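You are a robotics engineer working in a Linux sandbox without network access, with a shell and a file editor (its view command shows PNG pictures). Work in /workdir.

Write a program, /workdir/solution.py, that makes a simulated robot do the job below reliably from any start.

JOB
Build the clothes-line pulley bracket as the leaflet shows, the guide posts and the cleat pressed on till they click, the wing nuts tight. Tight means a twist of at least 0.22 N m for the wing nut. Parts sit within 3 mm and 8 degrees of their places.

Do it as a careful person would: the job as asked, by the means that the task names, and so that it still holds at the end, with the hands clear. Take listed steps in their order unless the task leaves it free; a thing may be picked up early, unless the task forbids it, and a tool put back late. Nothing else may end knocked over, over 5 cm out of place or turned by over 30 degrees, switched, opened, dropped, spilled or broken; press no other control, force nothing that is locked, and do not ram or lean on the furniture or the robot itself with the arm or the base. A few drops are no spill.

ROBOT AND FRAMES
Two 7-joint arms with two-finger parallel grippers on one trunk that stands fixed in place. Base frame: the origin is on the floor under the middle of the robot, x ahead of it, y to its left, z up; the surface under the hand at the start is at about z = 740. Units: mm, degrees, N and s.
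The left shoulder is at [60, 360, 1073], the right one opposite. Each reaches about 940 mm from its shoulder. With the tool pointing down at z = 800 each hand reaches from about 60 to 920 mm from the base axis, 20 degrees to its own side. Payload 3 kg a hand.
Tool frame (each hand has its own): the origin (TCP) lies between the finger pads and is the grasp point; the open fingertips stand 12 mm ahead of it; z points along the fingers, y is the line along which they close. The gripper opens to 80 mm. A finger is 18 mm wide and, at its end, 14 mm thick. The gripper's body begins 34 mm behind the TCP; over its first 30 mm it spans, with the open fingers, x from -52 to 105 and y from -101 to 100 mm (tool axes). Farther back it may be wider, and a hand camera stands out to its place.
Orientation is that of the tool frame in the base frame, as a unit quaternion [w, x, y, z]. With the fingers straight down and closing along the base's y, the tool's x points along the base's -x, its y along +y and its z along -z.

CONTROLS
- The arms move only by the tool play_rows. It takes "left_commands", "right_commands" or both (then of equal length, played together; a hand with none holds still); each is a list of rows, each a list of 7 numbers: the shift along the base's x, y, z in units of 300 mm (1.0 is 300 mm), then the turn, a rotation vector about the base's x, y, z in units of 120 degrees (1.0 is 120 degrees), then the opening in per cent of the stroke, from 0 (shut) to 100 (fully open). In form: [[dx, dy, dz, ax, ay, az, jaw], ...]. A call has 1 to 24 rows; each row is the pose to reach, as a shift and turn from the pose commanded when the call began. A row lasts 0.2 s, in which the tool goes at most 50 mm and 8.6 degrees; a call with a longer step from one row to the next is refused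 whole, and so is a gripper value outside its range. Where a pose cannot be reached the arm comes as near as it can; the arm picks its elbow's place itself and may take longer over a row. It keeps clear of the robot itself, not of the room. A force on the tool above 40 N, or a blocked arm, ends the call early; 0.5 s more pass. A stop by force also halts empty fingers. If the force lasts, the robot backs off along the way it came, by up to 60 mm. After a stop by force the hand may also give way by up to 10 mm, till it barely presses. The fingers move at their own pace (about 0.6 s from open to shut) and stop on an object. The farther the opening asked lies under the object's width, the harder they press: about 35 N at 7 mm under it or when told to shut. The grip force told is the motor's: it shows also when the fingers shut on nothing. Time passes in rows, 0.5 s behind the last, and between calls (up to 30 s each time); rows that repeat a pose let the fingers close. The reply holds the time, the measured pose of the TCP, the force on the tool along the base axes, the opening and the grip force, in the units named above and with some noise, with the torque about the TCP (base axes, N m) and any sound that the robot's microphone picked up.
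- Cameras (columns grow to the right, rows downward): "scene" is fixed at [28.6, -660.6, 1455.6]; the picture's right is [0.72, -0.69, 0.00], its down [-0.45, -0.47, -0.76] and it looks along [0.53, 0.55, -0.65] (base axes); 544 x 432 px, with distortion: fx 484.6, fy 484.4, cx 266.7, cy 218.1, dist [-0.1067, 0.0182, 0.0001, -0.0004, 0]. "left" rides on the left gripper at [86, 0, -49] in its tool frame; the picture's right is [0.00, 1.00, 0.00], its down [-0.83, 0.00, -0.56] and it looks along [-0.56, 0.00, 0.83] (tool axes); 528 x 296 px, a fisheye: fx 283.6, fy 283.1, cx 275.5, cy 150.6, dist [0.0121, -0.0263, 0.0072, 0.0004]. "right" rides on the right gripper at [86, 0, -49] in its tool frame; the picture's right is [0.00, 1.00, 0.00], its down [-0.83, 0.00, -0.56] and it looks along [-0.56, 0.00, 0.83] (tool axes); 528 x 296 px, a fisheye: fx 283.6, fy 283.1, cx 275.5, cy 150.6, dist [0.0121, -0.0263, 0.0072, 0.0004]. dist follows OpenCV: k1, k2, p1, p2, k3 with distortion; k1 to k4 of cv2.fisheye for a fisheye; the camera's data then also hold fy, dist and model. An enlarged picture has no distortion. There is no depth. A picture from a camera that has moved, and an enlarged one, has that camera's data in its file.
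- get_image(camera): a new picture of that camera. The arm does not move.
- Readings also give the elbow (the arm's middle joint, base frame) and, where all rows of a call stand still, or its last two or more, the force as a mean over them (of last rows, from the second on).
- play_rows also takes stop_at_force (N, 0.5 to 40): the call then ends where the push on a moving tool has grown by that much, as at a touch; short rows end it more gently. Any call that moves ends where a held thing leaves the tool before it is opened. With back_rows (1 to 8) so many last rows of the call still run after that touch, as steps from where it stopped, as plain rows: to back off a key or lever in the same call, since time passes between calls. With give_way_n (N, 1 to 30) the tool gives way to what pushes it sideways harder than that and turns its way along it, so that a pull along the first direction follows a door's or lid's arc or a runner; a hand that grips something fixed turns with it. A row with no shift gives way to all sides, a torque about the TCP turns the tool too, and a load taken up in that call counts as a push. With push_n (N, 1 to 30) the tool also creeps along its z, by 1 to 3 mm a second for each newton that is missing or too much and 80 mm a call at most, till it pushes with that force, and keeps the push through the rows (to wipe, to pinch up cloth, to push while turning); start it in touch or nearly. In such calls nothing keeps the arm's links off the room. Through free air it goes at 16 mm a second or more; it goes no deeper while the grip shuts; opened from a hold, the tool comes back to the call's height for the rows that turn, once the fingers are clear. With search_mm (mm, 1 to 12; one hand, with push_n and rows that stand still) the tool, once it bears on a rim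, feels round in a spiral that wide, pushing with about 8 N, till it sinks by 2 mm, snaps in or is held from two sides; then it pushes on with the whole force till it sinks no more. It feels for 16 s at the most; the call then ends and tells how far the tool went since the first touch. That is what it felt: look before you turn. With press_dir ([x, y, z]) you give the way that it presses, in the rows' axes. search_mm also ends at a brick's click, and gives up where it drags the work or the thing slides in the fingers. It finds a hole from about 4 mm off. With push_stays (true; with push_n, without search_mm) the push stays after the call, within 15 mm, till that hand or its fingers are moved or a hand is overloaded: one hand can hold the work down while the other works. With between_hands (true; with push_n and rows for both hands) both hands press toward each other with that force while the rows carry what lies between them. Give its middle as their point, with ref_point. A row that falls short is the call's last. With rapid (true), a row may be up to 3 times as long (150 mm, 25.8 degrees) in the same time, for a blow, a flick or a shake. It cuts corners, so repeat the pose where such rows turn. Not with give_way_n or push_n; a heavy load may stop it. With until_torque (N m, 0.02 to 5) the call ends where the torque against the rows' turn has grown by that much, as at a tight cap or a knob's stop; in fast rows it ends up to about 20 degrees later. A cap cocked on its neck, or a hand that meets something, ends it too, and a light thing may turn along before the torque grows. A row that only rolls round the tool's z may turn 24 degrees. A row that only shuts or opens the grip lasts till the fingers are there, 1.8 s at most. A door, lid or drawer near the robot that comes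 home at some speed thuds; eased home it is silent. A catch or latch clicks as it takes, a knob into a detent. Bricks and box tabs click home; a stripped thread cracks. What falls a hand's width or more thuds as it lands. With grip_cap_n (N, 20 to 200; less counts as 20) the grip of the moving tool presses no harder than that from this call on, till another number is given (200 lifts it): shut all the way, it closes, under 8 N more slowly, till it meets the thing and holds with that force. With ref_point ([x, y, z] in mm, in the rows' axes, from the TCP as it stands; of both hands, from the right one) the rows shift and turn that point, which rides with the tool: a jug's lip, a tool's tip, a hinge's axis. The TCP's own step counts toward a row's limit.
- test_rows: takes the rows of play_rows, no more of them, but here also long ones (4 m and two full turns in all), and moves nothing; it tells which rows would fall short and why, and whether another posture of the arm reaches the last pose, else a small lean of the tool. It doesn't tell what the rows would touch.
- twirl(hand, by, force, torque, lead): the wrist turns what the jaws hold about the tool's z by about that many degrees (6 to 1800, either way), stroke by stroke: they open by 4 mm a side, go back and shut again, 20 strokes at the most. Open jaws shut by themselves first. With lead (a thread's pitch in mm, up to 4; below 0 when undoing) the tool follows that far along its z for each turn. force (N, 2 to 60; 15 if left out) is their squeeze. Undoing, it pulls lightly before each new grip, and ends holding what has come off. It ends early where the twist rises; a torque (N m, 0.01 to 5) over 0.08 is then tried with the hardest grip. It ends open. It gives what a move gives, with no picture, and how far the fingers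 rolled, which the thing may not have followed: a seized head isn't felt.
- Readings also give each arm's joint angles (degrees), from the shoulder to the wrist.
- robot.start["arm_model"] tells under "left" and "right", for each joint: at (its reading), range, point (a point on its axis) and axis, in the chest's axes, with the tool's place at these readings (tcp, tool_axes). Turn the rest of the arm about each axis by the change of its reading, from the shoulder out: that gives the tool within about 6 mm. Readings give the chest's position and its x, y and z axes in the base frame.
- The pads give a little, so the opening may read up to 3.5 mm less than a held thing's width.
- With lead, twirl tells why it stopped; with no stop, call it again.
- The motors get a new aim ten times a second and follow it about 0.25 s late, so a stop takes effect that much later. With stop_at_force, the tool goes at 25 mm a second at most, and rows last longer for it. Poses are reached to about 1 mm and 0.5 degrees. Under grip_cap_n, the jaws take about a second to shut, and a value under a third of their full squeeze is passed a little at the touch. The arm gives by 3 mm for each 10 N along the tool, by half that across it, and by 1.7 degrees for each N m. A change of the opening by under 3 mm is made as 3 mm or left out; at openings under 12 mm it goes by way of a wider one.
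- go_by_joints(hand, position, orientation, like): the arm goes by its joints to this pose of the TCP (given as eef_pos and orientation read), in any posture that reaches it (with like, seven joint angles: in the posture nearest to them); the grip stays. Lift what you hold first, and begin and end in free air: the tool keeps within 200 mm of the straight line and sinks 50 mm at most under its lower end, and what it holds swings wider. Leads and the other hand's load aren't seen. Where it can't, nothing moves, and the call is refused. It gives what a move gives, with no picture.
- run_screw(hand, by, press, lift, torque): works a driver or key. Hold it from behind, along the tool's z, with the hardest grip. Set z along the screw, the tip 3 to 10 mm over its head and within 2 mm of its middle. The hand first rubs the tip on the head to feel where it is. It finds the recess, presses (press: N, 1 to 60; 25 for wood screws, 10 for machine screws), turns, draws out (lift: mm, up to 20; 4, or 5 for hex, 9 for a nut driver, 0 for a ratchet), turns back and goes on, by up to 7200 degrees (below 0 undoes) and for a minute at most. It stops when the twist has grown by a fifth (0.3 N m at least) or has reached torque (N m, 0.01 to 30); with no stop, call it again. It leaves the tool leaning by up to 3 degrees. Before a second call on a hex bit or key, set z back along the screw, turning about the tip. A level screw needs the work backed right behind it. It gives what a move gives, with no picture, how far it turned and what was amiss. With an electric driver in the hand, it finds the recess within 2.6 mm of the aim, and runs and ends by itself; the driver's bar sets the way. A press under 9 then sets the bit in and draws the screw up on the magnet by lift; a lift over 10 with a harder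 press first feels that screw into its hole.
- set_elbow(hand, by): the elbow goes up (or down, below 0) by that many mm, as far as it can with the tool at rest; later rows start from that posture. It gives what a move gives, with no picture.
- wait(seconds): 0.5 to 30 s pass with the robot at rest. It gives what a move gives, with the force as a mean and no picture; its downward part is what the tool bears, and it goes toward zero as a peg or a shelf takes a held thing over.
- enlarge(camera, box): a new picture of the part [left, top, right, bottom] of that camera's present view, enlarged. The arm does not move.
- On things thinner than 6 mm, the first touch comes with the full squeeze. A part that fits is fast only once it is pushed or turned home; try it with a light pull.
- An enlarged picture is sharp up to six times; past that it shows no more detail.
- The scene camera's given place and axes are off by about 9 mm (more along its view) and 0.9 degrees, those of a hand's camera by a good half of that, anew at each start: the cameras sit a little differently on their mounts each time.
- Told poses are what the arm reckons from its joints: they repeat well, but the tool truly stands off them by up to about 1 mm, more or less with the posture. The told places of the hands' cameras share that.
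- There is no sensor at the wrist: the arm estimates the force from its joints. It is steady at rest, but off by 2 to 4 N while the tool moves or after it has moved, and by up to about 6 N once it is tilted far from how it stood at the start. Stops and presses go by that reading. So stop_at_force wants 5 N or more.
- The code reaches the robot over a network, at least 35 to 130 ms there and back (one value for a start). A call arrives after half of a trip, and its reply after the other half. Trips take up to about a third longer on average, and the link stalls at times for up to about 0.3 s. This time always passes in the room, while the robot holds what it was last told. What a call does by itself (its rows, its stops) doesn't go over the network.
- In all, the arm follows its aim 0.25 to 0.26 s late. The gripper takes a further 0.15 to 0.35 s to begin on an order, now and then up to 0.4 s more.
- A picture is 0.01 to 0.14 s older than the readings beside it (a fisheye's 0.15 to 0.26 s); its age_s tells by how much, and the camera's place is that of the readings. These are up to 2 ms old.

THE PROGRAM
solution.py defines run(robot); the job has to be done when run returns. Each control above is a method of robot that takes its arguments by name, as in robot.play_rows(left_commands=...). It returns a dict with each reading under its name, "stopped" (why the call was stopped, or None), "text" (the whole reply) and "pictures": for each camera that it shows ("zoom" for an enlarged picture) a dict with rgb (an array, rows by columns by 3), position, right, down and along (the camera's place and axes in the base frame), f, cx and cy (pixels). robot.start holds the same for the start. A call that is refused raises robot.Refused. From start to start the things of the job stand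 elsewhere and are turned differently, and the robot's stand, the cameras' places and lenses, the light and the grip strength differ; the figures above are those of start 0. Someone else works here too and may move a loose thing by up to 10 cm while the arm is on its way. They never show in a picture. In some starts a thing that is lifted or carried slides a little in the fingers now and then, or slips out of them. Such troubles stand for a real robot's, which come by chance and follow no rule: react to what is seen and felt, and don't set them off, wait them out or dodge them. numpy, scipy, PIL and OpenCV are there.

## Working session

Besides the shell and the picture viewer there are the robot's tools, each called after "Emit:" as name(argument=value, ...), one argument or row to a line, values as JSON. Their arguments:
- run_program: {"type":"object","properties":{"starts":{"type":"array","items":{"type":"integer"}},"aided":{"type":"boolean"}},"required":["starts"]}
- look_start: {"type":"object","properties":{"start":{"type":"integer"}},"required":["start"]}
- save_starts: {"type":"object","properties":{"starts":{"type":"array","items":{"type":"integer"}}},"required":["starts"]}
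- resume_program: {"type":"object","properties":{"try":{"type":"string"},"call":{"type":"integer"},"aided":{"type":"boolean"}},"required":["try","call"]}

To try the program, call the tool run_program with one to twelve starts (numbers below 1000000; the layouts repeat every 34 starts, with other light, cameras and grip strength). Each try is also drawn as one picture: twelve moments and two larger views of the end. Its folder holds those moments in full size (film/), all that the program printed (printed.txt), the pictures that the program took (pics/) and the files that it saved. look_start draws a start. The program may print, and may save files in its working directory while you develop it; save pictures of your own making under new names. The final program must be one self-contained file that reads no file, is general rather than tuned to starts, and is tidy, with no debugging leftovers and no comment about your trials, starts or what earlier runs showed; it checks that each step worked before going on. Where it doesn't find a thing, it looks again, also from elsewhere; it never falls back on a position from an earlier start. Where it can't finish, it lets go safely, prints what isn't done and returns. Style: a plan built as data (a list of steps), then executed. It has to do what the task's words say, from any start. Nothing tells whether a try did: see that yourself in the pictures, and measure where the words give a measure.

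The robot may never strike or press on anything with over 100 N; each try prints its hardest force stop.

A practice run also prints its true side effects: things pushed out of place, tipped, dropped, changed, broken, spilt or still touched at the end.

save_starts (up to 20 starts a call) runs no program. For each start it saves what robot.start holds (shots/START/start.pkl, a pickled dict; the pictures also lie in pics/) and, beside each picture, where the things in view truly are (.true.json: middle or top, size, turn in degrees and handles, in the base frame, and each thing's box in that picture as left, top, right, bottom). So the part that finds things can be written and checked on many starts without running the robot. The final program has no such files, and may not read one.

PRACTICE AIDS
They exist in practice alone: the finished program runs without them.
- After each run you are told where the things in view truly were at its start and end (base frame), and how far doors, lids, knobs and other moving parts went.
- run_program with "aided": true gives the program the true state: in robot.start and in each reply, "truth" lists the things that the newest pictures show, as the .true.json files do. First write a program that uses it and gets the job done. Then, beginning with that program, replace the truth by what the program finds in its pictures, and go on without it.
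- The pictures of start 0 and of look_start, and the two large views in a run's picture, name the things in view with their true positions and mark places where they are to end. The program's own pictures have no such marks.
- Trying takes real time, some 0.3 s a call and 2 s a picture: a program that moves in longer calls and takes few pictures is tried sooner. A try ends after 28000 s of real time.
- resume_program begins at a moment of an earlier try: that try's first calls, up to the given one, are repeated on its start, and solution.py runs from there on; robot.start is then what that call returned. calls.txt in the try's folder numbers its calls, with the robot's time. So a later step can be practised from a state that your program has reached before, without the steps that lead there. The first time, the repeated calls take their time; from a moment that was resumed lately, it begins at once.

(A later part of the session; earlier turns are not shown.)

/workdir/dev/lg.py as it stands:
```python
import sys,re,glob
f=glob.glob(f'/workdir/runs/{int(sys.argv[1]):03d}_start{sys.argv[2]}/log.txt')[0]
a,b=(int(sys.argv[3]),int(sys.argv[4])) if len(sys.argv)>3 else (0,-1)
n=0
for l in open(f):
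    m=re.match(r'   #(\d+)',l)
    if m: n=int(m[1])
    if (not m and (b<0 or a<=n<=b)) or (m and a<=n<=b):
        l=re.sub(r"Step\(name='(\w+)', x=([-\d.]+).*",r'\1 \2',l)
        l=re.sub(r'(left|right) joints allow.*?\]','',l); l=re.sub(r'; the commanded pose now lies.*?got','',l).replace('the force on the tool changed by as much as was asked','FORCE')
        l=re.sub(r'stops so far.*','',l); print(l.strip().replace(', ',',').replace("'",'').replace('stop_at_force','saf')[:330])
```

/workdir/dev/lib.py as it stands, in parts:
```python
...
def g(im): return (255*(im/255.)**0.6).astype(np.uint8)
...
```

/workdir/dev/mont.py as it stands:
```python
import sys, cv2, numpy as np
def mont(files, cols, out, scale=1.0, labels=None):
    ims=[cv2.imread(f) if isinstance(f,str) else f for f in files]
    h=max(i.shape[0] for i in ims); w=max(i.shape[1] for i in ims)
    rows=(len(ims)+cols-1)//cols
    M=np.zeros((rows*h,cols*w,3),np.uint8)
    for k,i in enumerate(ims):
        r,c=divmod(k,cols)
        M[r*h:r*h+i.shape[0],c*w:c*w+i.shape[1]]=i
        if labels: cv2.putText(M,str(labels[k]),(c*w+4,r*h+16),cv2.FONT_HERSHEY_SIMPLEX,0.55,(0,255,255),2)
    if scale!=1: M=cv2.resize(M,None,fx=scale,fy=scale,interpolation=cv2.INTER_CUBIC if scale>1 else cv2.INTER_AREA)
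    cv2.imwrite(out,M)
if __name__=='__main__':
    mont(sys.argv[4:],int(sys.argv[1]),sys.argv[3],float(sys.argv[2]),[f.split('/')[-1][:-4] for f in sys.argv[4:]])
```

Emit:
run_program(
  starts=[69,73,75,76,78,81,84,86,87,74,77,100],
)

```text
start 69: the program ran to its end; ended at 1839 s after 1256 calls; force stops 2, the hardest at 48 N; side effects: none; picture: runs/026_start69/film.png
truly, at the start (base frame, mm): pulley bracket arm middle [456.0, -14.0, 771.0], turned -78.0 degrees; keeper bar middle [627.0, 13.0, 758.0], turned -103.0 degrees; flanged bush middle [880.0, -262.0, 751.0], turned 16.0 degrees; line pulley middle [593.0, 374.0, 748.0], turned -27.0 degrees; flanged bush middle [602.0, -353.0, 751.0], turned -3.0 degrees; line pulley middle [731.0, 216.0, 748.0], turned -168.0 degrees; flanged bush middle [402.0, -347.0, 751.0], turned -109.0 degrees; line pulley middle [617.0, 278.0, 748.0], turned -32.0 degrees; flanged bush middle [535.0, -262.0, 751.0], turned -70.0 degrees; line pulley middle [796.0, 401.0, 748.0], turned 48.0 degrees; wing nut middle [643.0, -288.0, 748.0], turned 125.0 degrees; wing nut middle [668.0, -382.0, 748.0], turned -84.0 degrees; wing nut middle [720.0, 138.0, 748.0], turned -17.0 degrees; wing nut middle [725.0, -195.0, 748.0], turned 55.0 degrees; guide post middle [724.0, 290.0, 747.0], turned 115.0 degrees; guide post middle [451.0, 239.0, 747.0], turned 112.0 degrees
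truly, at the end (base frame, mm): pulley bracket arm middle [473.0, -29.0, 771.0], turned -83.0 degrees; keeper bar middle [473.0, -30.0, 786.0], turned -84.0 degrees; line pulley middle [478.0, -70.0, 771.0], turned -91.0 degrees; flanged bush middle [478.0, -70.0, 771.0], turned 52.0 degrees; line pulley middle [469.0, 10.0, 771.0], turned 142.0 degrees; line pulley middle [460.0, 89.0, 771.0], turned -93.0 degrees; flanged bush middle [459.0, 89.0, 771.0], turned -30.0 degrees; line pulley middle [487.0, -149.0, 771.0], turned -18.0 degrees; wing nut middle [478.0, -69.0, 800.0], turned 42.0 degrees; wing nut middle [487.0, -149.0, 800.0], turned 43.0 degrees; wing nut middle [459.0, 89.0, 800.0], turned -109.0 degrees; wing nut middle [468.0, 10.0, 800.0], turned 75.0 degrees; guide post middle [482.0, -109.0, 771.0], turned -147.0 degrees; guide post middle [464.0, 50.0, 771.0], turned -153.0 degrees; guide post middle [473.0, -30.0, 771.0], turned -128.0 degrees; line cleat middle [493.0, -205.0, 773.0], turned -83.0 degrees
bush at 120 mm: the fingers did not get the bush
The pulley bracket is built.
1256 1839.2

start 73: the program ran to its end; ended at 2418 s after 1605 calls; force stops 1, the hardest at 48 N; side effects: none; picture: runs/026_start73/film.png
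truly, at the start (base frame, mm): pulley bracket arm middle [545.0, 1.0, 771.0], turned -90.0 degrees; keeper bar middle [667.0, -22.0, 758.0], turned -86.0 degrees; flanged bush middle [450.0, 114.0, 751.0], turned 170.0 degrees; line pulley middle [613.0, 283.0, 748.0], turned -173.0 degrees; flanged bush middle [741.0, -134.0, 751.0], turned 18.0 degrees; line pulley middle [408.0, 271.0, 748.0], turned 90.0 degrees; flanged bush middle [464.0, -95.0, 751.0], turned 48.0 degrees; line pulley middle [792.0, 307.0, 748.0], turned -93.0 degrees; flanged bush middle [815.0, -290.0, 751.0], turned -143.0 degrees; line pulley middle [672.0, 364.0, 748.0], turned 168.0 degrees; wing nut middle [640.0, 181.0, 748.0], turned -28.0 degrees; wing nut middle [682.0, -228.0, 748.0], turned 64.0 degrees; wing nut middle [740.0, -2.0, 748.0], turned -165.0 degrees; wing nut middle [681.0, -379.0, 748.0], turned 110.0 degrees; guide post middle [733.0, 131.0, 747.0], turned 178.0 degrees; guide post middle [548.0, 307.0, 747.0], turned 58.0 degrees
truly, at the end (base frame, mm): pulley bracket arm middle [530.0, -20.0, 771.0], turned -95.0 degrees; keeper bar middle [529.0, -21.0, 786.0], turned -96.0 degrees; flanged bush middle [541.0, 99.0, 771.0], turned 180.0 degrees; line pulley middle [541.0, 98.0, 771.0], turned 92.0 degrees; flanged bush middle [526.0, -61.0, 771.0], turned 41.0 degrees; line pulley middle [518.0, -140.0, 771.0], turned 36.0 degrees; flanged bush middle [533.0, 19.0, 771.0], turned 27.0 degrees; line pulley middle [526.0, -61.0, 771.0], turned -157.0 degrees; flanged bush middle [518.0, -140.0, 771.0], turned -132.0 degrees; line pulley middle [533.0, 19.0, 771.0], turned 87.0 degrees; wing nut middle [518.0, -140.0, 800.0], turned -118.0 degrees; wing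 nut middle [533.0, 19.0, 800.0], turned -134.0 degrees; wing nut middle [541.0, 98.0, 800.0], turned 47.0 degrees; wing nut middle [526.0, -61.0, 800.0], turned 63.0 degrees; guide post middle [537.0, 59.0, 771.0], turned -117.0 degrees; guide post middle [530.0, -21.0, 771.0], turned -143.0 degrees
post at 80 mm: the post is not where it was
pulley at -40 mm: the pulley slipped out
pulley at 120 mm: the pulley is not where it was
pulley at 120 mm: the pulley is not where it was
pulley at 120 mm: the pulley is not where it was
pulley at 120 mm: the pulley is not where it was
nut at -120 mm: the nut could not be made ready
nut at -120 mm: the nut slipped out
The pulley bracket is built.
1605 2417.9

start 75: the program ran to its end; ended at 2052 s after 1473 calls; force stops 1, the hardest at 50 N; side effects: none; picture: runs/026_start75/film.png
truly, at the start (base frame, mm): pulley bracket arm middle [492.0, -14.0, 771.0], turned -95.0 degrees; keeper bar middle [626.0, -27.0, 758.0], turned -90.0 degrees; flanged bush middle [498.0, -294.0, 751.0], turned -161.0 degrees; line pulley middle [546.0, 248.0, 748.0], turned 158.0 degrees; flanged bush middle [511.0, -388.0, 751.0], turned 108.0 degrees; line pulley middle [437.0, 373.0, 748.0], turned 105.0 degrees; flanged bush middle [759.0, -230.0, 751.0], turned 81.0 degrees; line pulley middle [682.0, 283.0, 748.0], turned 134.0 degrees; flanged bush middle [429.0, -260.0, 751.0], turned -152.0 degrees; line pulley middle [715.0, 401.0, 748.0], turned 87.0 degrees; wing nut middle [679.0, -383.0, 748.0], turned -51.0 degrees; wing nut middle [812.0, -277.0, 748.0], turned 11.0 degrees; wing nut middle [697.0, -114.0, 748.0], turned 62.0 degrees; wing nut middle [730.0, -386.0, 748.0], turned 105.0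 degrees; guide post middle [886.0, 276.0, 747.0], turned 125.0 degrees; guide post middle [500.0, 407.0, 747.0], turned -90.0 degrees
truly, at the end (base frame, mm): pulley bracket arm middle [489.0, -9.0, 771.0], turned -98.0 degrees; keeper bar middle [488.0, -10.0, 786.0], turned -98.0 degrees; flanged bush middle [483.0, -49.0, 771.0], turned -100.0 degrees; line pulley middle [506.0, 109.0, 771.0], turned 154.0 degrees; line pulley middle [483.0, -49.0, 771.0], turned 11.0 degrees; flanged bush middle [471.0, -128.0, 771.0], turned 109.0 degrees; line pulley middle [494.0, 29.0, 771.0], turned 55.0 degrees; flanged bush middle [506.0, 109.0, 771.0], turned -155.0 degrees; line pulley middle [471.0, -128.0, 771.0], turned -7.0 degrees; wing nut middle [483.0, -49.0, 800.0], turned 58.0 degrees; wing nut middle [494.0, 30.0, 800.0], turned 47.0 degrees; wing nut middle [506.0, 109.0, 800.0], turned 58.0 degrees; wing nut middle [471.0, -128.0, 800.0], turned -124.0 degrees; guide post middle [477.0, -89.0, 771.0], turned -19.0 degrees; guide post middle [489.0, -10.0, 771.0], turned -93.0 degrees; guide post middle [500.0, 70.0, 770.0], turned -3.0 degrees
bush at -40 mm: the bush slipped out
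nut at 40 mm: the nut slipped out
nut at 40 mm: the nut slipped out
The pulley bracket is built.
1473 2051.9

start 76: the program ran to its end; ended at 1794 s after 1312 calls; force stops 0; side effects: none; picture: runs/026_start76/film.png
truly, at the start (base frame, mm): pulley bracket arm middle [554.0, 120.0, 771.0], turned -89.0 degrees; keeper bar middle [652.0, 100.0, 758.0], turned -92.0 degrees; flanged bush middle [739.0, 99.0, 751.0], turned 61.0 degrees; line pulley middle [401.0, 434.0, 748.0], turned -85.0 degrees; flanged bush middle [854.0, -246.0, 751.0], turned -21.0 degrees; line pulley middle [659.0, 381.0, 748.0], turned 0.0 degrees; flanged bush middle [434.0, 94.0, 751.0], turned -178.0 degrees; line pulley middle [785.0, 531.0, 748.0], turned -161.0 degrees; flanged bush middle [607.0, -209.0, 751.0], turned 24.0 degrees; line pulley middle [754.0, 356.0, 748.0], turned -162.0 degrees; wing nut middle [724.0, 20.0, 748.0], turned -136.0 degrees; wing nut middle [736.0, -204.0, 748.0], turned -95.0 degrees; wing nut middle [706.0, -132.0, 748.0], turned 11.0 degrees; wing nut middle [641.0, -112.0, 748.0], turned -103.0 degrees; guide post middle [490.0, 409.0, 747.0], turned -94.0 degrees; guide post middle [748.0, 454.0, 747.0], turned -156.0 degrees
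truly, at the end (base frame, mm): pulley bracket arm middle [545.0, 117.0, 771.0], turned -92.0 degrees; keeper bar middle [544.0, 116.0, 786.0], turned -92.0 degrees; flanged bush middle [546.0, 156.0, 771.0], turned 13.0 degrees; line pulley middle [543.0, 76.0, 771.0], turned -178.0 degrees; flanged bush middle [541.0, -3.0, 771.0], turned 22.0 degrees; line pulley middle [549.0, 236.0, 771.0], turned -78.0 degrees; flanged bush middle [549.0, 236.0, 771.0], turned 166.0 degrees; line pulley middle [541.0, -3.0, 771.0], turned 109.0 degrees; flanged bush middle [543.0, 76.0, 771.0], turned 62.0 degrees; line pulley middle [546.0, 156.0, 771.0], turned 121.0 degrees; wing nut middle [548.0, 236.0, 800.0], turned -124.0 degrees; wing nut middle [540.0, -4.0, 800.0], turned 43.0 degrees; wing nut middle [543.0, 76.0, 800.0], turned 47.0 degrees; wing nut middle [546.0, 156.0, 800.0], turned 53.0 degrees; guide post middle [544.0, 116.0, 771.0], turned -122.0 degrees; guide post middle [542.0, 36.0, 771.0], turned -2.0 degrees
post at 80 mm: the post sits badly in the fingers
The pulley bracket is built.
1312 1794.5

start 78: the program ran to its end; ended at 1854 s after 1310 calls; force stops 2, the hardest at 51 N; side effects: none; picture: runs/026_start78/film.png
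truly, at the start (base frame, mm): pulley bracket arm middle [533.0, 33.0, 771.0], turned -86.0 degrees; keeper bar middle [650.0, 50.0, 758.0], turned -90.0 degrees; flanged bush middle [425.0, -255.0, 751.0], turned -47.0 degrees; line pulley middle [720.0, 232.0, 748.0], turned 7.0 degrees; flanged bush middle [739.0, -369.0, 751.0], turned 141.0 degrees; line pulley middle [718.0, 464.0, 748.0], turned -121.0 degrees; flanged bush middle [715.0, -112.0, 751.0], turned -44.0 degrees; line pulley middle [723.0, 338.0, 748.0], turned 37.0 degrees; flanged bush middle [827.0, -260.0, 751.0], turned -121.0 degrees; line pulley middle [558.0, 355.0, 748.0], turned 14.0 degrees; wing nut middle [540.0, -217.0, 748.0], turned 36.0 degrees; wing nut middle [780.0, -217.0, 748.0], turned 106.0 degrees; wing nut middle [724.0, -273.0, 748.0], turned 6.0 degrees; wing nut middle [713.0, 126.0, 748.0], turned 59.0 degrees; guide post middle [701.0, 70.0, 747.0], turned -36.0 degrees; guide post middle [500.0, 412.0, 747.0], turned -23.0 degrees
truly, at the end (base frame, mm): pulley bracket arm middle [534.0, 10.0, 771.0], turned -90.0 degrees; keeper bar middle [534.0, 9.0, 786.0], turned -91.0 degrees; flanged bush middle [534.0, 48.0, 771.0], turned -40.0 degrees; line pulley middle [535.0, 49.0, 771.0], turned -63.0 degrees; flanged bush middle [533.0, -111.0, 771.0], turned -164.0 degrees; line pulley middle [533.0, -111.0, 771.0], turned 146.0 degrees; flanged bush middle [535.0, 129.0, 771.0], turned -5.0 degrees; line pulley middle [534.0, -31.0, 771.0], turned -42.0 degrees; flanged bush middle [534.0, -31.0, 771.0], turned -81.0 degrees; line pulley middle [535.0, 129.0, 771.0], turned -65.0 degrees; wing nut middle [534.0, 49.0, 800.0], turned 50.0 degrees; wing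 nut middle [534.0, -31.0, 800.0], turned 67.0 degrees; wing nut middle [533.0, -111.0, 800.0], turned 36.0 degrees; wing nut middle [535.0, 129.0, 800.0], turned -105.0 degrees; guide post middle [535.0, 89.0, 771.0], turned -19.0 degrees; guide post middle [534.0, 9.0, 771.0], turned -160.0 degrees
post at 80 mm: the post has not clicked home
pulley at 120 mm: the fingers did not get the pulley
The pulley bracket is built.
1310 1853.7

start 81: the program ran to its end; ended at 685 s after 503 calls; force stops 0; side effects: none; picture: runs/026_start81/film.png
truly, at the start (base frame, mm): pulley bracket arm middle [545.0, -49.0, 771.0], turned -89.0 degrees; keeper bar middle [661.0, -49.0, 758.0], turned -100.0 degrees; flanged bush middle [379.0, -224.0, 751.0], turned -97.0 degrees; line pulley middle [661.0, 328.0, 748.0], turned -91.0 degrees; flanged bush middle [708.0, -404.0, 751.0], turned 122.0 degrees; line pulley middle [813.0, 371.0, 748.0], turned -175.0 degrees; flanged bush middle [757.0, -311.0, 751.0], turned -163.0 degrees; line pulley middle [622.0, 235.0, 748.0], turned 88.0 degrees; flanged bush middle [714.0, -339.0, 751.0], turned 107.0 degrees; line pulley middle [840.0, 261.0, 748.0], turned 167.0 degrees; wing nut middle [873.0, -316.0, 748.0], turned 26.0 degrees; wing nut middle [397.0, -21.0, 748.0], turned -102.0 degrees; wing nut middle [640.0, -251.0, 748.0], turned 77.0 degrees; wing nut middle [422.0, -270.0, 748.0], turned -18.0 degrees; guide post middle [516.0, 322.0, 747.0], turned 118.0 degrees; guide post middle [710.0, 269.0, 747.0], turned 122.0 degrees
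truly, at the end (base frame, mm): pulley bracket arm middle [545.0, -48.0, 771.0], turned -90.0 degrees; keeper bar middle [661.0, -49.0, 758.0], turned -100.0 degrees; flanged bush middle [544.0, 70.0, 771.0], turned -83.0 degrees; line pulley middle [544.0, -10.0, 771.0], turned -172.0 degrees; flanged bush middle [546.0, -170.0, 771.0], turned 166.0 degrees; line pulley middle [545.0, -170.0, 771.0], turned 115.0 degrees; flanged bush middle [544.0, -9.0, 771.0], turned -166.0 degrees; line pulley middle [544.0, 70.0, 771.0], turned -16.0 degrees; flanged bush middle [545.0, -90.0, 771.0], turned 152.0 degrees; line pulley middle [545.0, -90.0, 771.0], turned 152.0 degrees; wing nut middle [873.0, -316.0, 748.0], turned 26.0 degrees; wing nut middle [397.0, -21.0, 748.0], turned -102.0 degrees; wing nut middle [640.0, -251.0, 748.0], turned 77.0 degrees; wing nut middle [422.0, -270.0, 748.0], turned -18.0 degrees; guide post middle [545.0, -129.0, 771.0], turned -148.0 degrees; guide post middle [545.0, -49.0, 771.0], turned -135.0 degrees
bar at 0 mm: no hand can take the bar
bar at 0 mm: no hand can take the bar
bar at 0 mm: no hand can take the bar
bar at 0 mm: no hand can take the bar
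bar at 0 mm: no hand can take the bar
bar at 0 mm: no hand can take the bar
Not done: bar at 0 mm, nut at -120 mm, nut at -40 mm, nut at 40 mm, nut at 120 mm, cleat at 176 mm
503 684.9

start 84: the program ran to its end; ended at 2117 s after 1517 calls; force stops 0; side effects: none; picture: runs/026_start84/film.png
truly, at the start (base frame, mm): pulley bracket arm middle [555.0, 7.0, 771.0], turned -91.0 degrees; keeper bar middle [650.0, 0.0, 758.0], turned -90.0 degrees; flanged bush middle [418.0, -354.0, 751.0], turned -154.0 degrees; line pulley middle [757.0, 337.0, 748.0], turned 128.0 degrees; flanged bush middle [591.0, -385.0, 751.0], turned -40.0 degrees; line pulley middle [472.0, 417.0, 748.0], turned 155.0 degrees; flanged bush middle [709.0, -256.0, 751.0], turned 126.0 degrees; line pulley middle [892.0, 276.0, 748.0], turned 157.0 degrees; flanged bush middle [590.0, -323.0, 751.0], turned 80.0 degrees; line pulley middle [640.0, 315.0, 748.0], turned 66.0 degrees; wing nut middle [714.0, -195.0, 748.0], turned -124.0 degrees; wing nut middle [501.0, -289.0, 748.0], turned 138.0 degrees; wing nut middle [844.0, -384.0, 748.0], turned 73.0 degrees; wing nut middle [736.0, -58.0, 748.0], turned 124.0 degrees; guide post middle [687.0, 242.0, 747.0], turned 91.0 degrees; guide post middle [433.0, 217.0, 747.0], turned 23.0 degrees
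truly, at the end (base frame, mm): pulley bracket arm middle [541.0, 32.0, 771.0], turned -95.0 degrees; keeper bar middle [541.0, 30.0, 786.0], turned -96.0 degrees; flanged bush middle [537.0, -9.0, 771.0], turned -111.0 degrees; line pulley middle [545.0, 71.0, 771.0], turned 48.0 degrees; flanged bush middle [530.0, -88.0, 771.0], turned -69.0 degrees; line pulley middle [538.0, -9.0, 771.0], turned 77.0 degrees; flanged bush middle [552.0, 151.0, 771.0], turned 152.0 degrees; line pulley middle [530.0, -88.0, 771.0], turned -62.0 degrees; flanged bush middle [545.0, 71.0, 771.0], turned 120.0 degrees; line pulley middle [552.0, 151.0, 771.0], turned -13.0 degrees; wing nut middle [545.0, 71.0, 800.0], turned 39.0 degrees; wing nut middle [537.0, -9.0, 800.0], turned -107.0 degrees; wing nut middle [530.0, -88.0, 800.0], turned 42.0 degrees; wing nut middle [552.0, 151.0, 800.0], turned 48.0 degrees; guide post middle [534.0, -49.0, 771.0], turned -30.0 degrees; guide post middle [549.0, 111.0, 771.0], turned -34.0 degrees
post at 80 mm: the post slipped out
post at 80 mm: the post is not where it was
pulley at 40 mm: no hand can take the pulley
nut at 40 mm: the nut slipped out
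nut at 40 mm: the nut slipped out
The pulley bracket is built.
1517 2116.9

start 86: the program ran to its end; ended at 1783 s after 1259 calls; force stops 0; side effects: none; picture: runs/026_start86/film.png
truly, at the start (base frame, mm): pulley bracket arm middle [538.0, 117.0, 771.0], turned -89.0 degrees; keeper bar middle [645.0, 98.0, 758.0], turned -81.0 degrees; flanged bush middle [567.0, -161.0, 751.0], turned 97.0 degrees; line pulley middle [562.0, 425.0, 748.0], turned 17.0 degrees; flanged bush middle [718.0, -56.0, 751.0], turned 6.0 degrees; line pulley middle [919.0, 404.0, 748.0], turned -61.0 degrees; flanged bush middle [614.0, -177.0, 751.0], turned 32.0 degrees; line pulley middle [399.0, 255.0, 748.0], turned 21.0 degrees; flanged bush middle [711.0, -226.0, 751.0], turned -136.0 degrees; line pulley middle [826.0, 492.0, 748.0], turned 67.0 degrees; wing nut middle [662.0, -136.0, 748.0], turned 87.0 degrees; wing nut middle [438.0, 118.0, 748.0], turned -91.0 degrees; wing nut middle [442.0, -43.0, 748.0], turned -30.0 degrees; wing nut middle [580.0, -235.0, 748.0], turned 175.0 degrees; guide post middle [687.0, 302.0, 747.0], turned -81.0 degrees; guide post middle [622.0, 474.0, 747.0], turned 155.0 degrees
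truly, at the end (base frame, mm): pulley bracket arm middle [534.0, 111.0, 771.0], turned -90.0 degrees; keeper bar middle [534.0, 111.0, 786.0], turned -90.0 degrees; flanged bush middle [534.0, 150.0, 771.0], turned 112.0 degrees; line pulley middle [534.0, 231.0, 771.0], turned -114.0 degrees; flanged bush middle [534.0, 230.0, 771.0], turned 50.0 degrees; line pulley middle [535.0, 71.0, 771.0], turned 178.0 degrees; flanged bush middle [535.0, 71.0, 771.0], turned 61.0 degrees; line pulley middle [534.0, 151.0, 771.0], turned 34.0 degrees; flanged bush middle [535.0, -9.0, 771.0], turned -101.0 degrees; line pulley middle [535.0, -9.0, 771.0], turned -39.0 degrees; wing nut middle [535.0, 70.0, 800.0], turned 48.0 degrees; wing nut middle [534.0, 230.0, 800.0], turned 64.0 degrees; wing nut middle [534.0, 150.0, 800.0], turned 54.0 degrees; wing nut middle [535.0, -10.0, 800.0], turned -120.0 degrees; guide post middle [534.0, 190.0, 771.0], turned -141.0 degrees; guide post middle [534.0, 110.0, 771.0], turned -121.0 degrees
post at -80 mm: the bracket was not seen
pulley at -120 mm: the fingers did not get the pulley
nut at 120 mm: the nut has jammed on its way down
The pulley bracket is built.
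1259 1783.2

start 87: the program ran to its end; ended at 1809 s after 1241 calls; force stops 0; side effects: none; picture: runs/026_start87/film.png
truly, at the start (base frame, mm): pulley bracket arm middle [549.0, -39.0, 771.0], turned -92.0 degrees; keeper bar middle [652.0, -90.0, 758.0], turned -85.0 degrees; flanged bush middle [454.0, -117.0, 751.0], turned 180.0 degrees; line pulley middle [445.0, 290.0, 748.0], turned 10.0 degrees; flanged bush middle [388.0, -293.0, 751.0], turned 100.0 degrees; line pulley middle [626.0, 253.0, 748.0], turned -61.0 degrees; flanged bush middle [751.0, -134.0, 751.0], turned -91.0 degrees; line pulley middle [745.0, 329.0, 748.0], turned 101.0 degrees; flanged bush middle [763.0, -366.0, 751.0], turned 98.0 degrees; line pulley middle [795.0, 243.0, 748.0], turned -80.0 degrees; wing nut middle [710.0, -301.0, 748.0], turned 92.0 degrees; wing nut middle [522.0, -366.0, 748.0], turned -87.0 degrees; wing nut middle [716.0, 43.0, 748.0], turned -6.0 degrees; wing nut middle [716.0, -205.0, 748.0], turned -86.0 degrees; guide post middle [667.0, 176.0, 747.0], turned 77.0 degrees; guide post middle [749.0, 171.0, 747.0], turned -136.0 degrees
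truly, at the end (base frame, mm): pulley bracket arm middle [546.0, -52.0, 771.0], turned -94.0 degrees; keeper bar middle [545.0, -53.0, 786.0], turned -95.0 degrees; flanged bush middle [555.0, 66.0, 771.0], turned -170.0 degrees; line pulley middle [548.0, -14.0, 771.0], turned -53.0 degrees; line pulley middle [555.0, 66.0, 771.0], turned -154.0 degrees; flanged bush middle [536.0, -173.0, 771.0], turned -65.0 degrees; line pulley middle [536.0, -173.0, 771.0], turned 25.0 degrees; flanged bush middle [542.0, -93.0, 771.0], turned 139.0 degrees; line pulley middle [542.0, -93.0, 771.0], turned -142.0 degrees; wing nut middle [543.0, -93.0, 800.0], turned -138.0 degrees; wing nut middle [537.0, -173.0, 800.0], turned 37.0 degrees; wing nut middle [554.0, 66.0, 800.0], turned 75.0 degrees; wing nut middle [549.0, -13.0, 800.0], turned 76.0 degrees; guide post middle [546.0, -53.0, 771.0], turned -122.0 degrees; guide post middle [540.0, -133.0, 771.0], turned -32.0 degrees; guide post middle [551.0, 27.0, 771.0], turned -123.0 degrees
post at 80 mm: the fingers did not get the post
The pulley bracket is built.
1241 1808.8

start 74: the program ran to its end; ended at 1801 s after 1286 calls; force stops 0; side effects: none; picture: runs/026_start74/film.png
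truly, at the start (base frame, mm): pulley bracket arm middle [448.0, 35.0, 771.0], turned -64.0 degrees; keeper bar middle [626.0, 44.0, 758.0], turned -89.0 degrees; flanged bush middle [657.0, -262.0, 751.0], turned 82.0 degrees; line pulley middle [726.0, 401.0, 748.0], turned -18.0 degrees; flanged bush middle [698.0, 56.0, 751.0], turned -127.0 degrees; line pulley middle [529.0, 300.0, 748.0], turned -139.0 degrees; flanged bush middle [695.0, -65.0, 751.0], turned 67.0 degrees; line pulley middle [634.0, 459.0, 748.0], turned 25.0 degrees; flanged bush middle [891.0, -147.0, 751.0], turned -85.0 degrees; line pulley middle [463.0, 469.0, 748.0], turned -155.0 degrees; wing nut middle [722.0, 148.0, 748.0], turned -94.0 degrees; wing nut middle [768.0, -279.0, 748.0], turned -3.0 degrees; wing nut middle [874.0, -249.0, 748.0], turned 5.0 degrees; wing nut middle [598.0, -261.0, 748.0], turned 39.0 degrees; guide post middle [607.0, 239.0, 747.0], turned 4.0 degrees; guide post middle [526.0, 430.0, 747.0], turned -159.0 degrees
truly, at the end (base frame, mm): pulley bracket arm middle [459.0, 61.0, 771.0], turned -68.0 degrees; keeper bar middle [459.0, 60.0, 786.0], turned -69.0 degrees; flanged bush middle [474.0, 23.0, 771.0], turned 121.0 degrees; line pulley middle [474.0, 22.0, 771.0], turned -67.0 degrees; flanged bush middle [415.0, 172.0, 771.0], turned -86.0 degrees; line pulley middle [415.0, 172.0, 771.0], turned -173.0 degrees; flanged bush middle [444.0, 97.0, 771.0], turned 105.0 degrees; line pulley middle [504.0, -52.0, 771.0], turned -40.0 degrees; line pulley middle [445.0, 97.0, 771.0], turned 141.0 degrees; wing nut middle [415.0, 171.0, 800.0], turned -108.0 degrees; wing nut middle [474.0, 23.0, 800.0], turned 61.0 degrees; wing nut middle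 [503.0, -52.0, 800.0], turned 46.0 degrees; wing nut middle [445.0, 97.0, 800.0], turned -94.0 degrees; guide post middle [430.0, 134.0, 771.0], turned -125.0 degrees; guide post middle [489.0, -15.0, 771.0], turned -94.0 degrees; guide post middle [459.0, 60.0, 771.0], turned -168.0 degrees
post at -80 mm: the post is not where it was
bush at 120 mm: the fingers did not get the bush
The pulley bracket is built.
1286 1800.7

start 77: the program ran to its end; ended at 1761 s after 1276 calls; force stops 1, the hardest at 48 N; side effects: none; picture: runs/026_start77/film.png
truly, at the start (base frame, mm): pulley bracket arm middle [441.0, 135.0, 771.0], turned 121.0 degrees; keeper bar middle [670.0, 23.0, 758.0], turned -77.0 degrees; flanged bush middle [756.0, -210.0, 751.0], turned 16.0 degrees; line pulley middle [889.0, 340.0, 748.0], turned -131.0 degrees; flanged bush middle [533.0, -92.0, 751.0], turned 101.0 degrees; line pulley middle [731.0, 262.0, 748.0], turned 155.0 degrees; flanged bush middle [762.0, -95.0, 751.0], turned -103.0 degrees; line pulley middle [452.0, 411.0, 748.0], turned -27.0 degrees; flanged bush middle [644.0, -223.0, 751.0], turned 130.0 degrees; line pulley middle [644.0, 322.0, 748.0], turned 103.0 degrees; wing nut middle [758.0, 182.0, 748.0], turned 60.0 degrees; wing nut middle [464.0, -259.0, 748.0], turned 78.0 degrees; wing nut middle [755.0, -6.0, 748.0], turned -33.0 degrees; wing nut middle [711.0, -306.0, 748.0], turned 74.0 degrees; guide post middle [634.0, 262.0, 747.0], turned -52.0 degrees; guide post middle [708.0, 501.0, 747.0], turned -74.0 degrees
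truly, at the end (base frame, mm): pulley bracket arm middle [464.0, 133.0, 771.0], turned 118.0 degrees; keeper bar middle [465.0, 134.0, 786.0], turned -62.0 degrees; flanged bush middle [408.0, 240.0, 771.0], turned 87.0 degrees; line pulley middle [408.0, 240.0, 771.0], turned -150.0 degrees; flanged bush middle [520.0, 27.0, 771.0], turned 112.0 degrees; line pulley middle [445.0, 169.0, 771.0], turned 119.0 degrees; flanged bush middle [482.0, 99.0, 771.0], turned -19.0 degrees; line pulley middle [483.0, 99.0, 771.0], turned -76.0 degrees; flanged bush middle [445.0, 170.0, 771.0], turned -163.0 degrees; line pulley middle [520.0, 27.0, 771.0], turned 54.0 degrees; wing nut middle [482.0, 99.0, 800.0], turned -104.0 degrees; wing nut middle [445.0, 169.0, 800.0], turned 64.0 degrees; wing nut middle [519.0, 28.0, 800.0], turned 63.0 degrees; wing nut middle [408.0, 240.0, 800.0], turned 74.0 degrees; guide post middle [464.0, 134.0, 771.0], turned -156.0 degrees; guide post middle [427.0, 205.0, 771.0], turned -109.0 degrees
post at 0 mm: the post has not clicked home
The pulley bracket is built.
1276 1760.8

start 100: the program ran to its end; ended at 1815 s after 1298 calls; force stops 1, the hardest at 47 N; side effects: none; picture: runs/026_start100/film.png
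truly, at the start (base frame, mm): pulley bracket arm middle [516.0, -73.0, 771.0], turned -103.0 degrees; keeper bar middle [650.0, -50.0, 758.0], turned -90.0 degrees; flanged bush middle [709.0, -160.0, 751.0], turned -3.0 degrees; line pulley middle [867.0, 222.0, 748.0], turned -10.0 degrees; flanged bush middle [882.0, -325.0, 751.0], turned 98.0 degrees; line pulley middle [416.0, 245.0, 748.0], turned -129.0 degrees; flanged bush middle [600.0, -368.0, 751.0], turned 60.0 degrees; line pulley middle [826.0, 337.0, 748.0], turned 140.0 degrees; flanged bush middle [729.0, -114.0, 751.0], turned 166.0 degrees; line pulley middle [649.0, 384.0, 748.0], turned -97.0 degrees; wing nut middle [659.0, -334.0, 748.0], turned -123.0 degrees; wing nut middle [644.0, -417.0, 748.0], turned 162.0 degrees; wing nut middle [686.0, -264.0, 748.0], turned -97.0 degrees; wing nut middle [491.0, -318.0, 748.0], turned 147.0 degrees; guide post middle [511.0, 238.0, 747.0], turned -128.0 degrees; guide post middle [506.0, 296.0, 747.0], turned -126.0 degrees
truly, at the end (base frame, mm): pulley bracket arm middle [522.0, -90.0, 771.0], turned -104.0 degrees; keeper bar middle [521.0, -91.0, 786.0], turned -104.0 degrees; flanged bush middle [531.0, -52.0, 771.0], turned 25.0 degrees; line pulley middle [531.0, -53.0, 771.0], turned 140.0 degrees; line pulley middle [550.0, 26.0, 771.0], turned -132.0 degrees; flanged bush middle [512.0, -130.0, 771.0], turned 87.0 degrees; line pulley middle [493.0, -208.0, 771.0], turned 48.0 degrees; flanged bush middle [550.0, 26.0, 771.0], turned -166.0 degrees; line pulley middle [512.0, -130.0, 771.0], turned 172.0 degrees; wing nut middle [512.0, -130.0, 800.0], turned -137.0 degrees; wing nut middle [493.0, -208.0, 800.0], turned -125.0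 degrees; wing nut middle [550.0, 26.0, 800.0], turned -127.0 degrees; wing nut middle [531.0, -52.0, 800.0], turned -111.0 degrees; guide post middle [521.0, -91.0, 771.0], turned -30.0 degrees; guide post middle [503.0, -169.0, 771.0], turned -108.0 degrees; guide post middle [540.0, -13.0, 771.0], turned -49.0 degrees
post at 80 mm: the fingers did not get the post
The pulley bracket is built.
1298 1815.4
```

```bash
cd /workdir/dev; ls ../runs/026_start69/film | tr '\n' ' '; echo; for s in 69 73 74 75 76 77 78 81 84 86 87 100; do echo -n "$s: "; python3 lg.py 26 $s | grep -E "TROUBLE" | sed 's/TROUBLE //; s/the //g' | tr '\n' ';' | cut -c1-330; echo; done
```

```text
00_0s.png 01_64s.png 02_109s.png 03_179s.png 04_284s.png 05_443s.png 06_677s.png 07_836s.png 08_1029s.png 09_1266s.png 10_1556s.png 11_1839s.png 
69: 282 fingers did not get bush;

73: 173 post is not where it was;369 pulley slipped out;438 pulley is not where it was;459 pulley is not where it was;480 pulley is not where it was;501 pulley is not where it was;666 nut could not be made ready;735 nut slipped out;

74: 38 post is not where it was;291 fingers did not get bush;

75: 286 bush slipped out;936 nut slipped out;983 nut slipped out;

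76: 185 post sits badly in fingers;

77: 125 post has not clicked home;

78: 205 post has not clicked home;413 fingers did not get pulley;

81: 407 no hand can take bar;426 no hand can take bar;445 no hand can take bar;464 no hand can take bar;483 no hand can take bar;502 no hand can take bar;

84: 197 post slipped out;221 post is not where it was;413 no hand can take pulley;977 nut slipped out;1021 nut slipped out;

86: 322 fingers did not get pulley;1115 nut has jammed on its way down;

87: 150 fingers did not get post;

100: 165 fingers did not get post;
```

```bash
cd /workdir/dev; cat > ends.py <<'E'
from lib import *
run=int(sys.argv[1]); ims=[]; lab=[]
for d in sorted(glob.glob(f'/workdir/runs/{run:03d}_start*')):
    fs=sorted(glob.glob(d+'/pics/*_zoom.png'),key=lambda f:int(os.path.basename(f).split('_')[0]))
    if fs: ims.append(g(cv2.imread(fs[-2]))); lab.append(d.split('start')[-1])
mont(ims,4,'/workdir/a.png',.6,lab)
E
python3 ends.py 26
```

```text
(no output)
```

View /workdir/a.png

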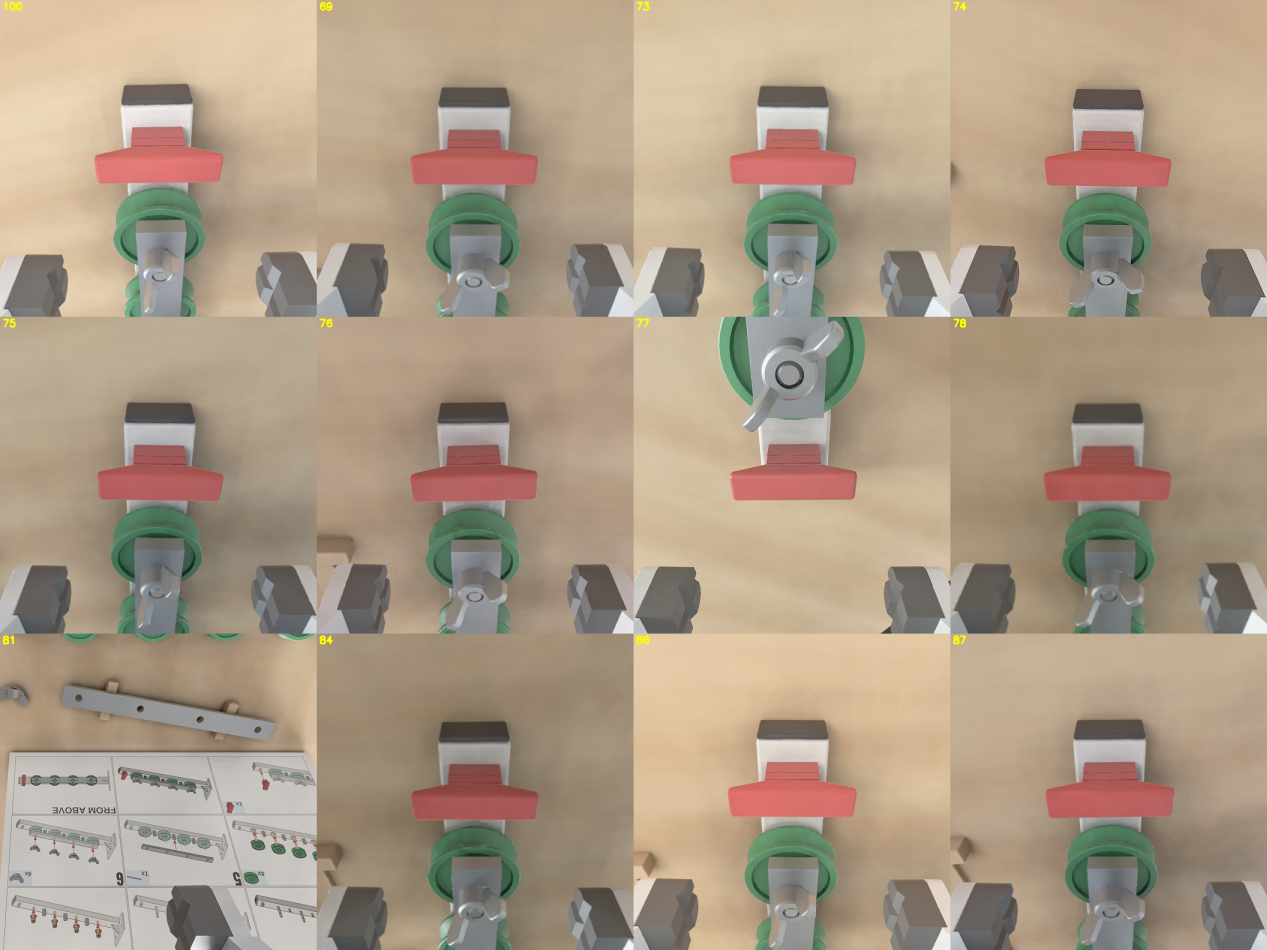

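```bash
cd /workdir; wc -l src/* dev/*.py | tail -80; cat dev/mk.sh; ls runs | tail -14
```

```text
   165 src/10_geometry.py
   155 src/20_shapes.py
    35 src/25_plan.py
   205 src/30_vision.py
   243 src/35_finding.py
   164 src/40_arm.py
   287 src/50_world.py
   341 src/60_shop.py
   269 src/70_fitting.py
    27 src/80_run.py
    24 dev/b1.py
    15 dev/b10.py
    10 dev/b2.py
     9 dev/b3.py
    26 dev/b4.py
    17 dev/b5.py
    11 dev/b6.py
    17 dev/b7.py
    16 dev/b8.py
     6 dev/b9.py
    59 dev/ba.py
    29 dev/ba2.py
    36 dev/ba3.py
    40 dev/base0.py
    23 dev/c1.py
    22 dev/c2.py
     8 dev/c3.py
    18 dev/dry.py
     9 dev/e1.py
     4 dev/ed.py
     6 dev/ends.py
    26 dev/exp1.py
    38 dev/exp2.py
    16 dev/exp3.py
    18 dev/exp4.py
    13 dev/exp5.py
    20 dev/exp6.py
    25 dev/exp7.py
    26 dev/f1.py
    25 dev/f2.py
    12 dev/f3.py
    21 dev/k1.py
    17 dev/k2.py
    30 dev/kin0.py
    11 dev/lg.py
    25 dev/lib.py
    96 dev/lib0.py
    26 dev/log.py
    22 dev/m1.py
     7 dev/m2.py
    56 dev/meas.py
    14 dev/mont.py
    18 dev/o1.py
   271 dev/p1.py
    44 dev/pf.py
    19 dev/r11.py
     8 dev/show.py
    35 dev/st.py
    20 dev/t1.py
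    25 dev/t2.py
    22 dev/t3.py
     5 dev/t4.py
    49 dev/trace.py
    17 dev/truth.py
  3373 total
#!/bin/bash
# builds solution.py from src and an optional experiment file
cd /workdir; cat src/*.py $@ > solution.py; python3 -m py_compile solution.py
024_start21
025_start21
026_start100
026_start69
026_start73
026_start74
026_start75
026_start76
026_start77
026_start78
026_start81
026_start84
026_start86
026_start87
```

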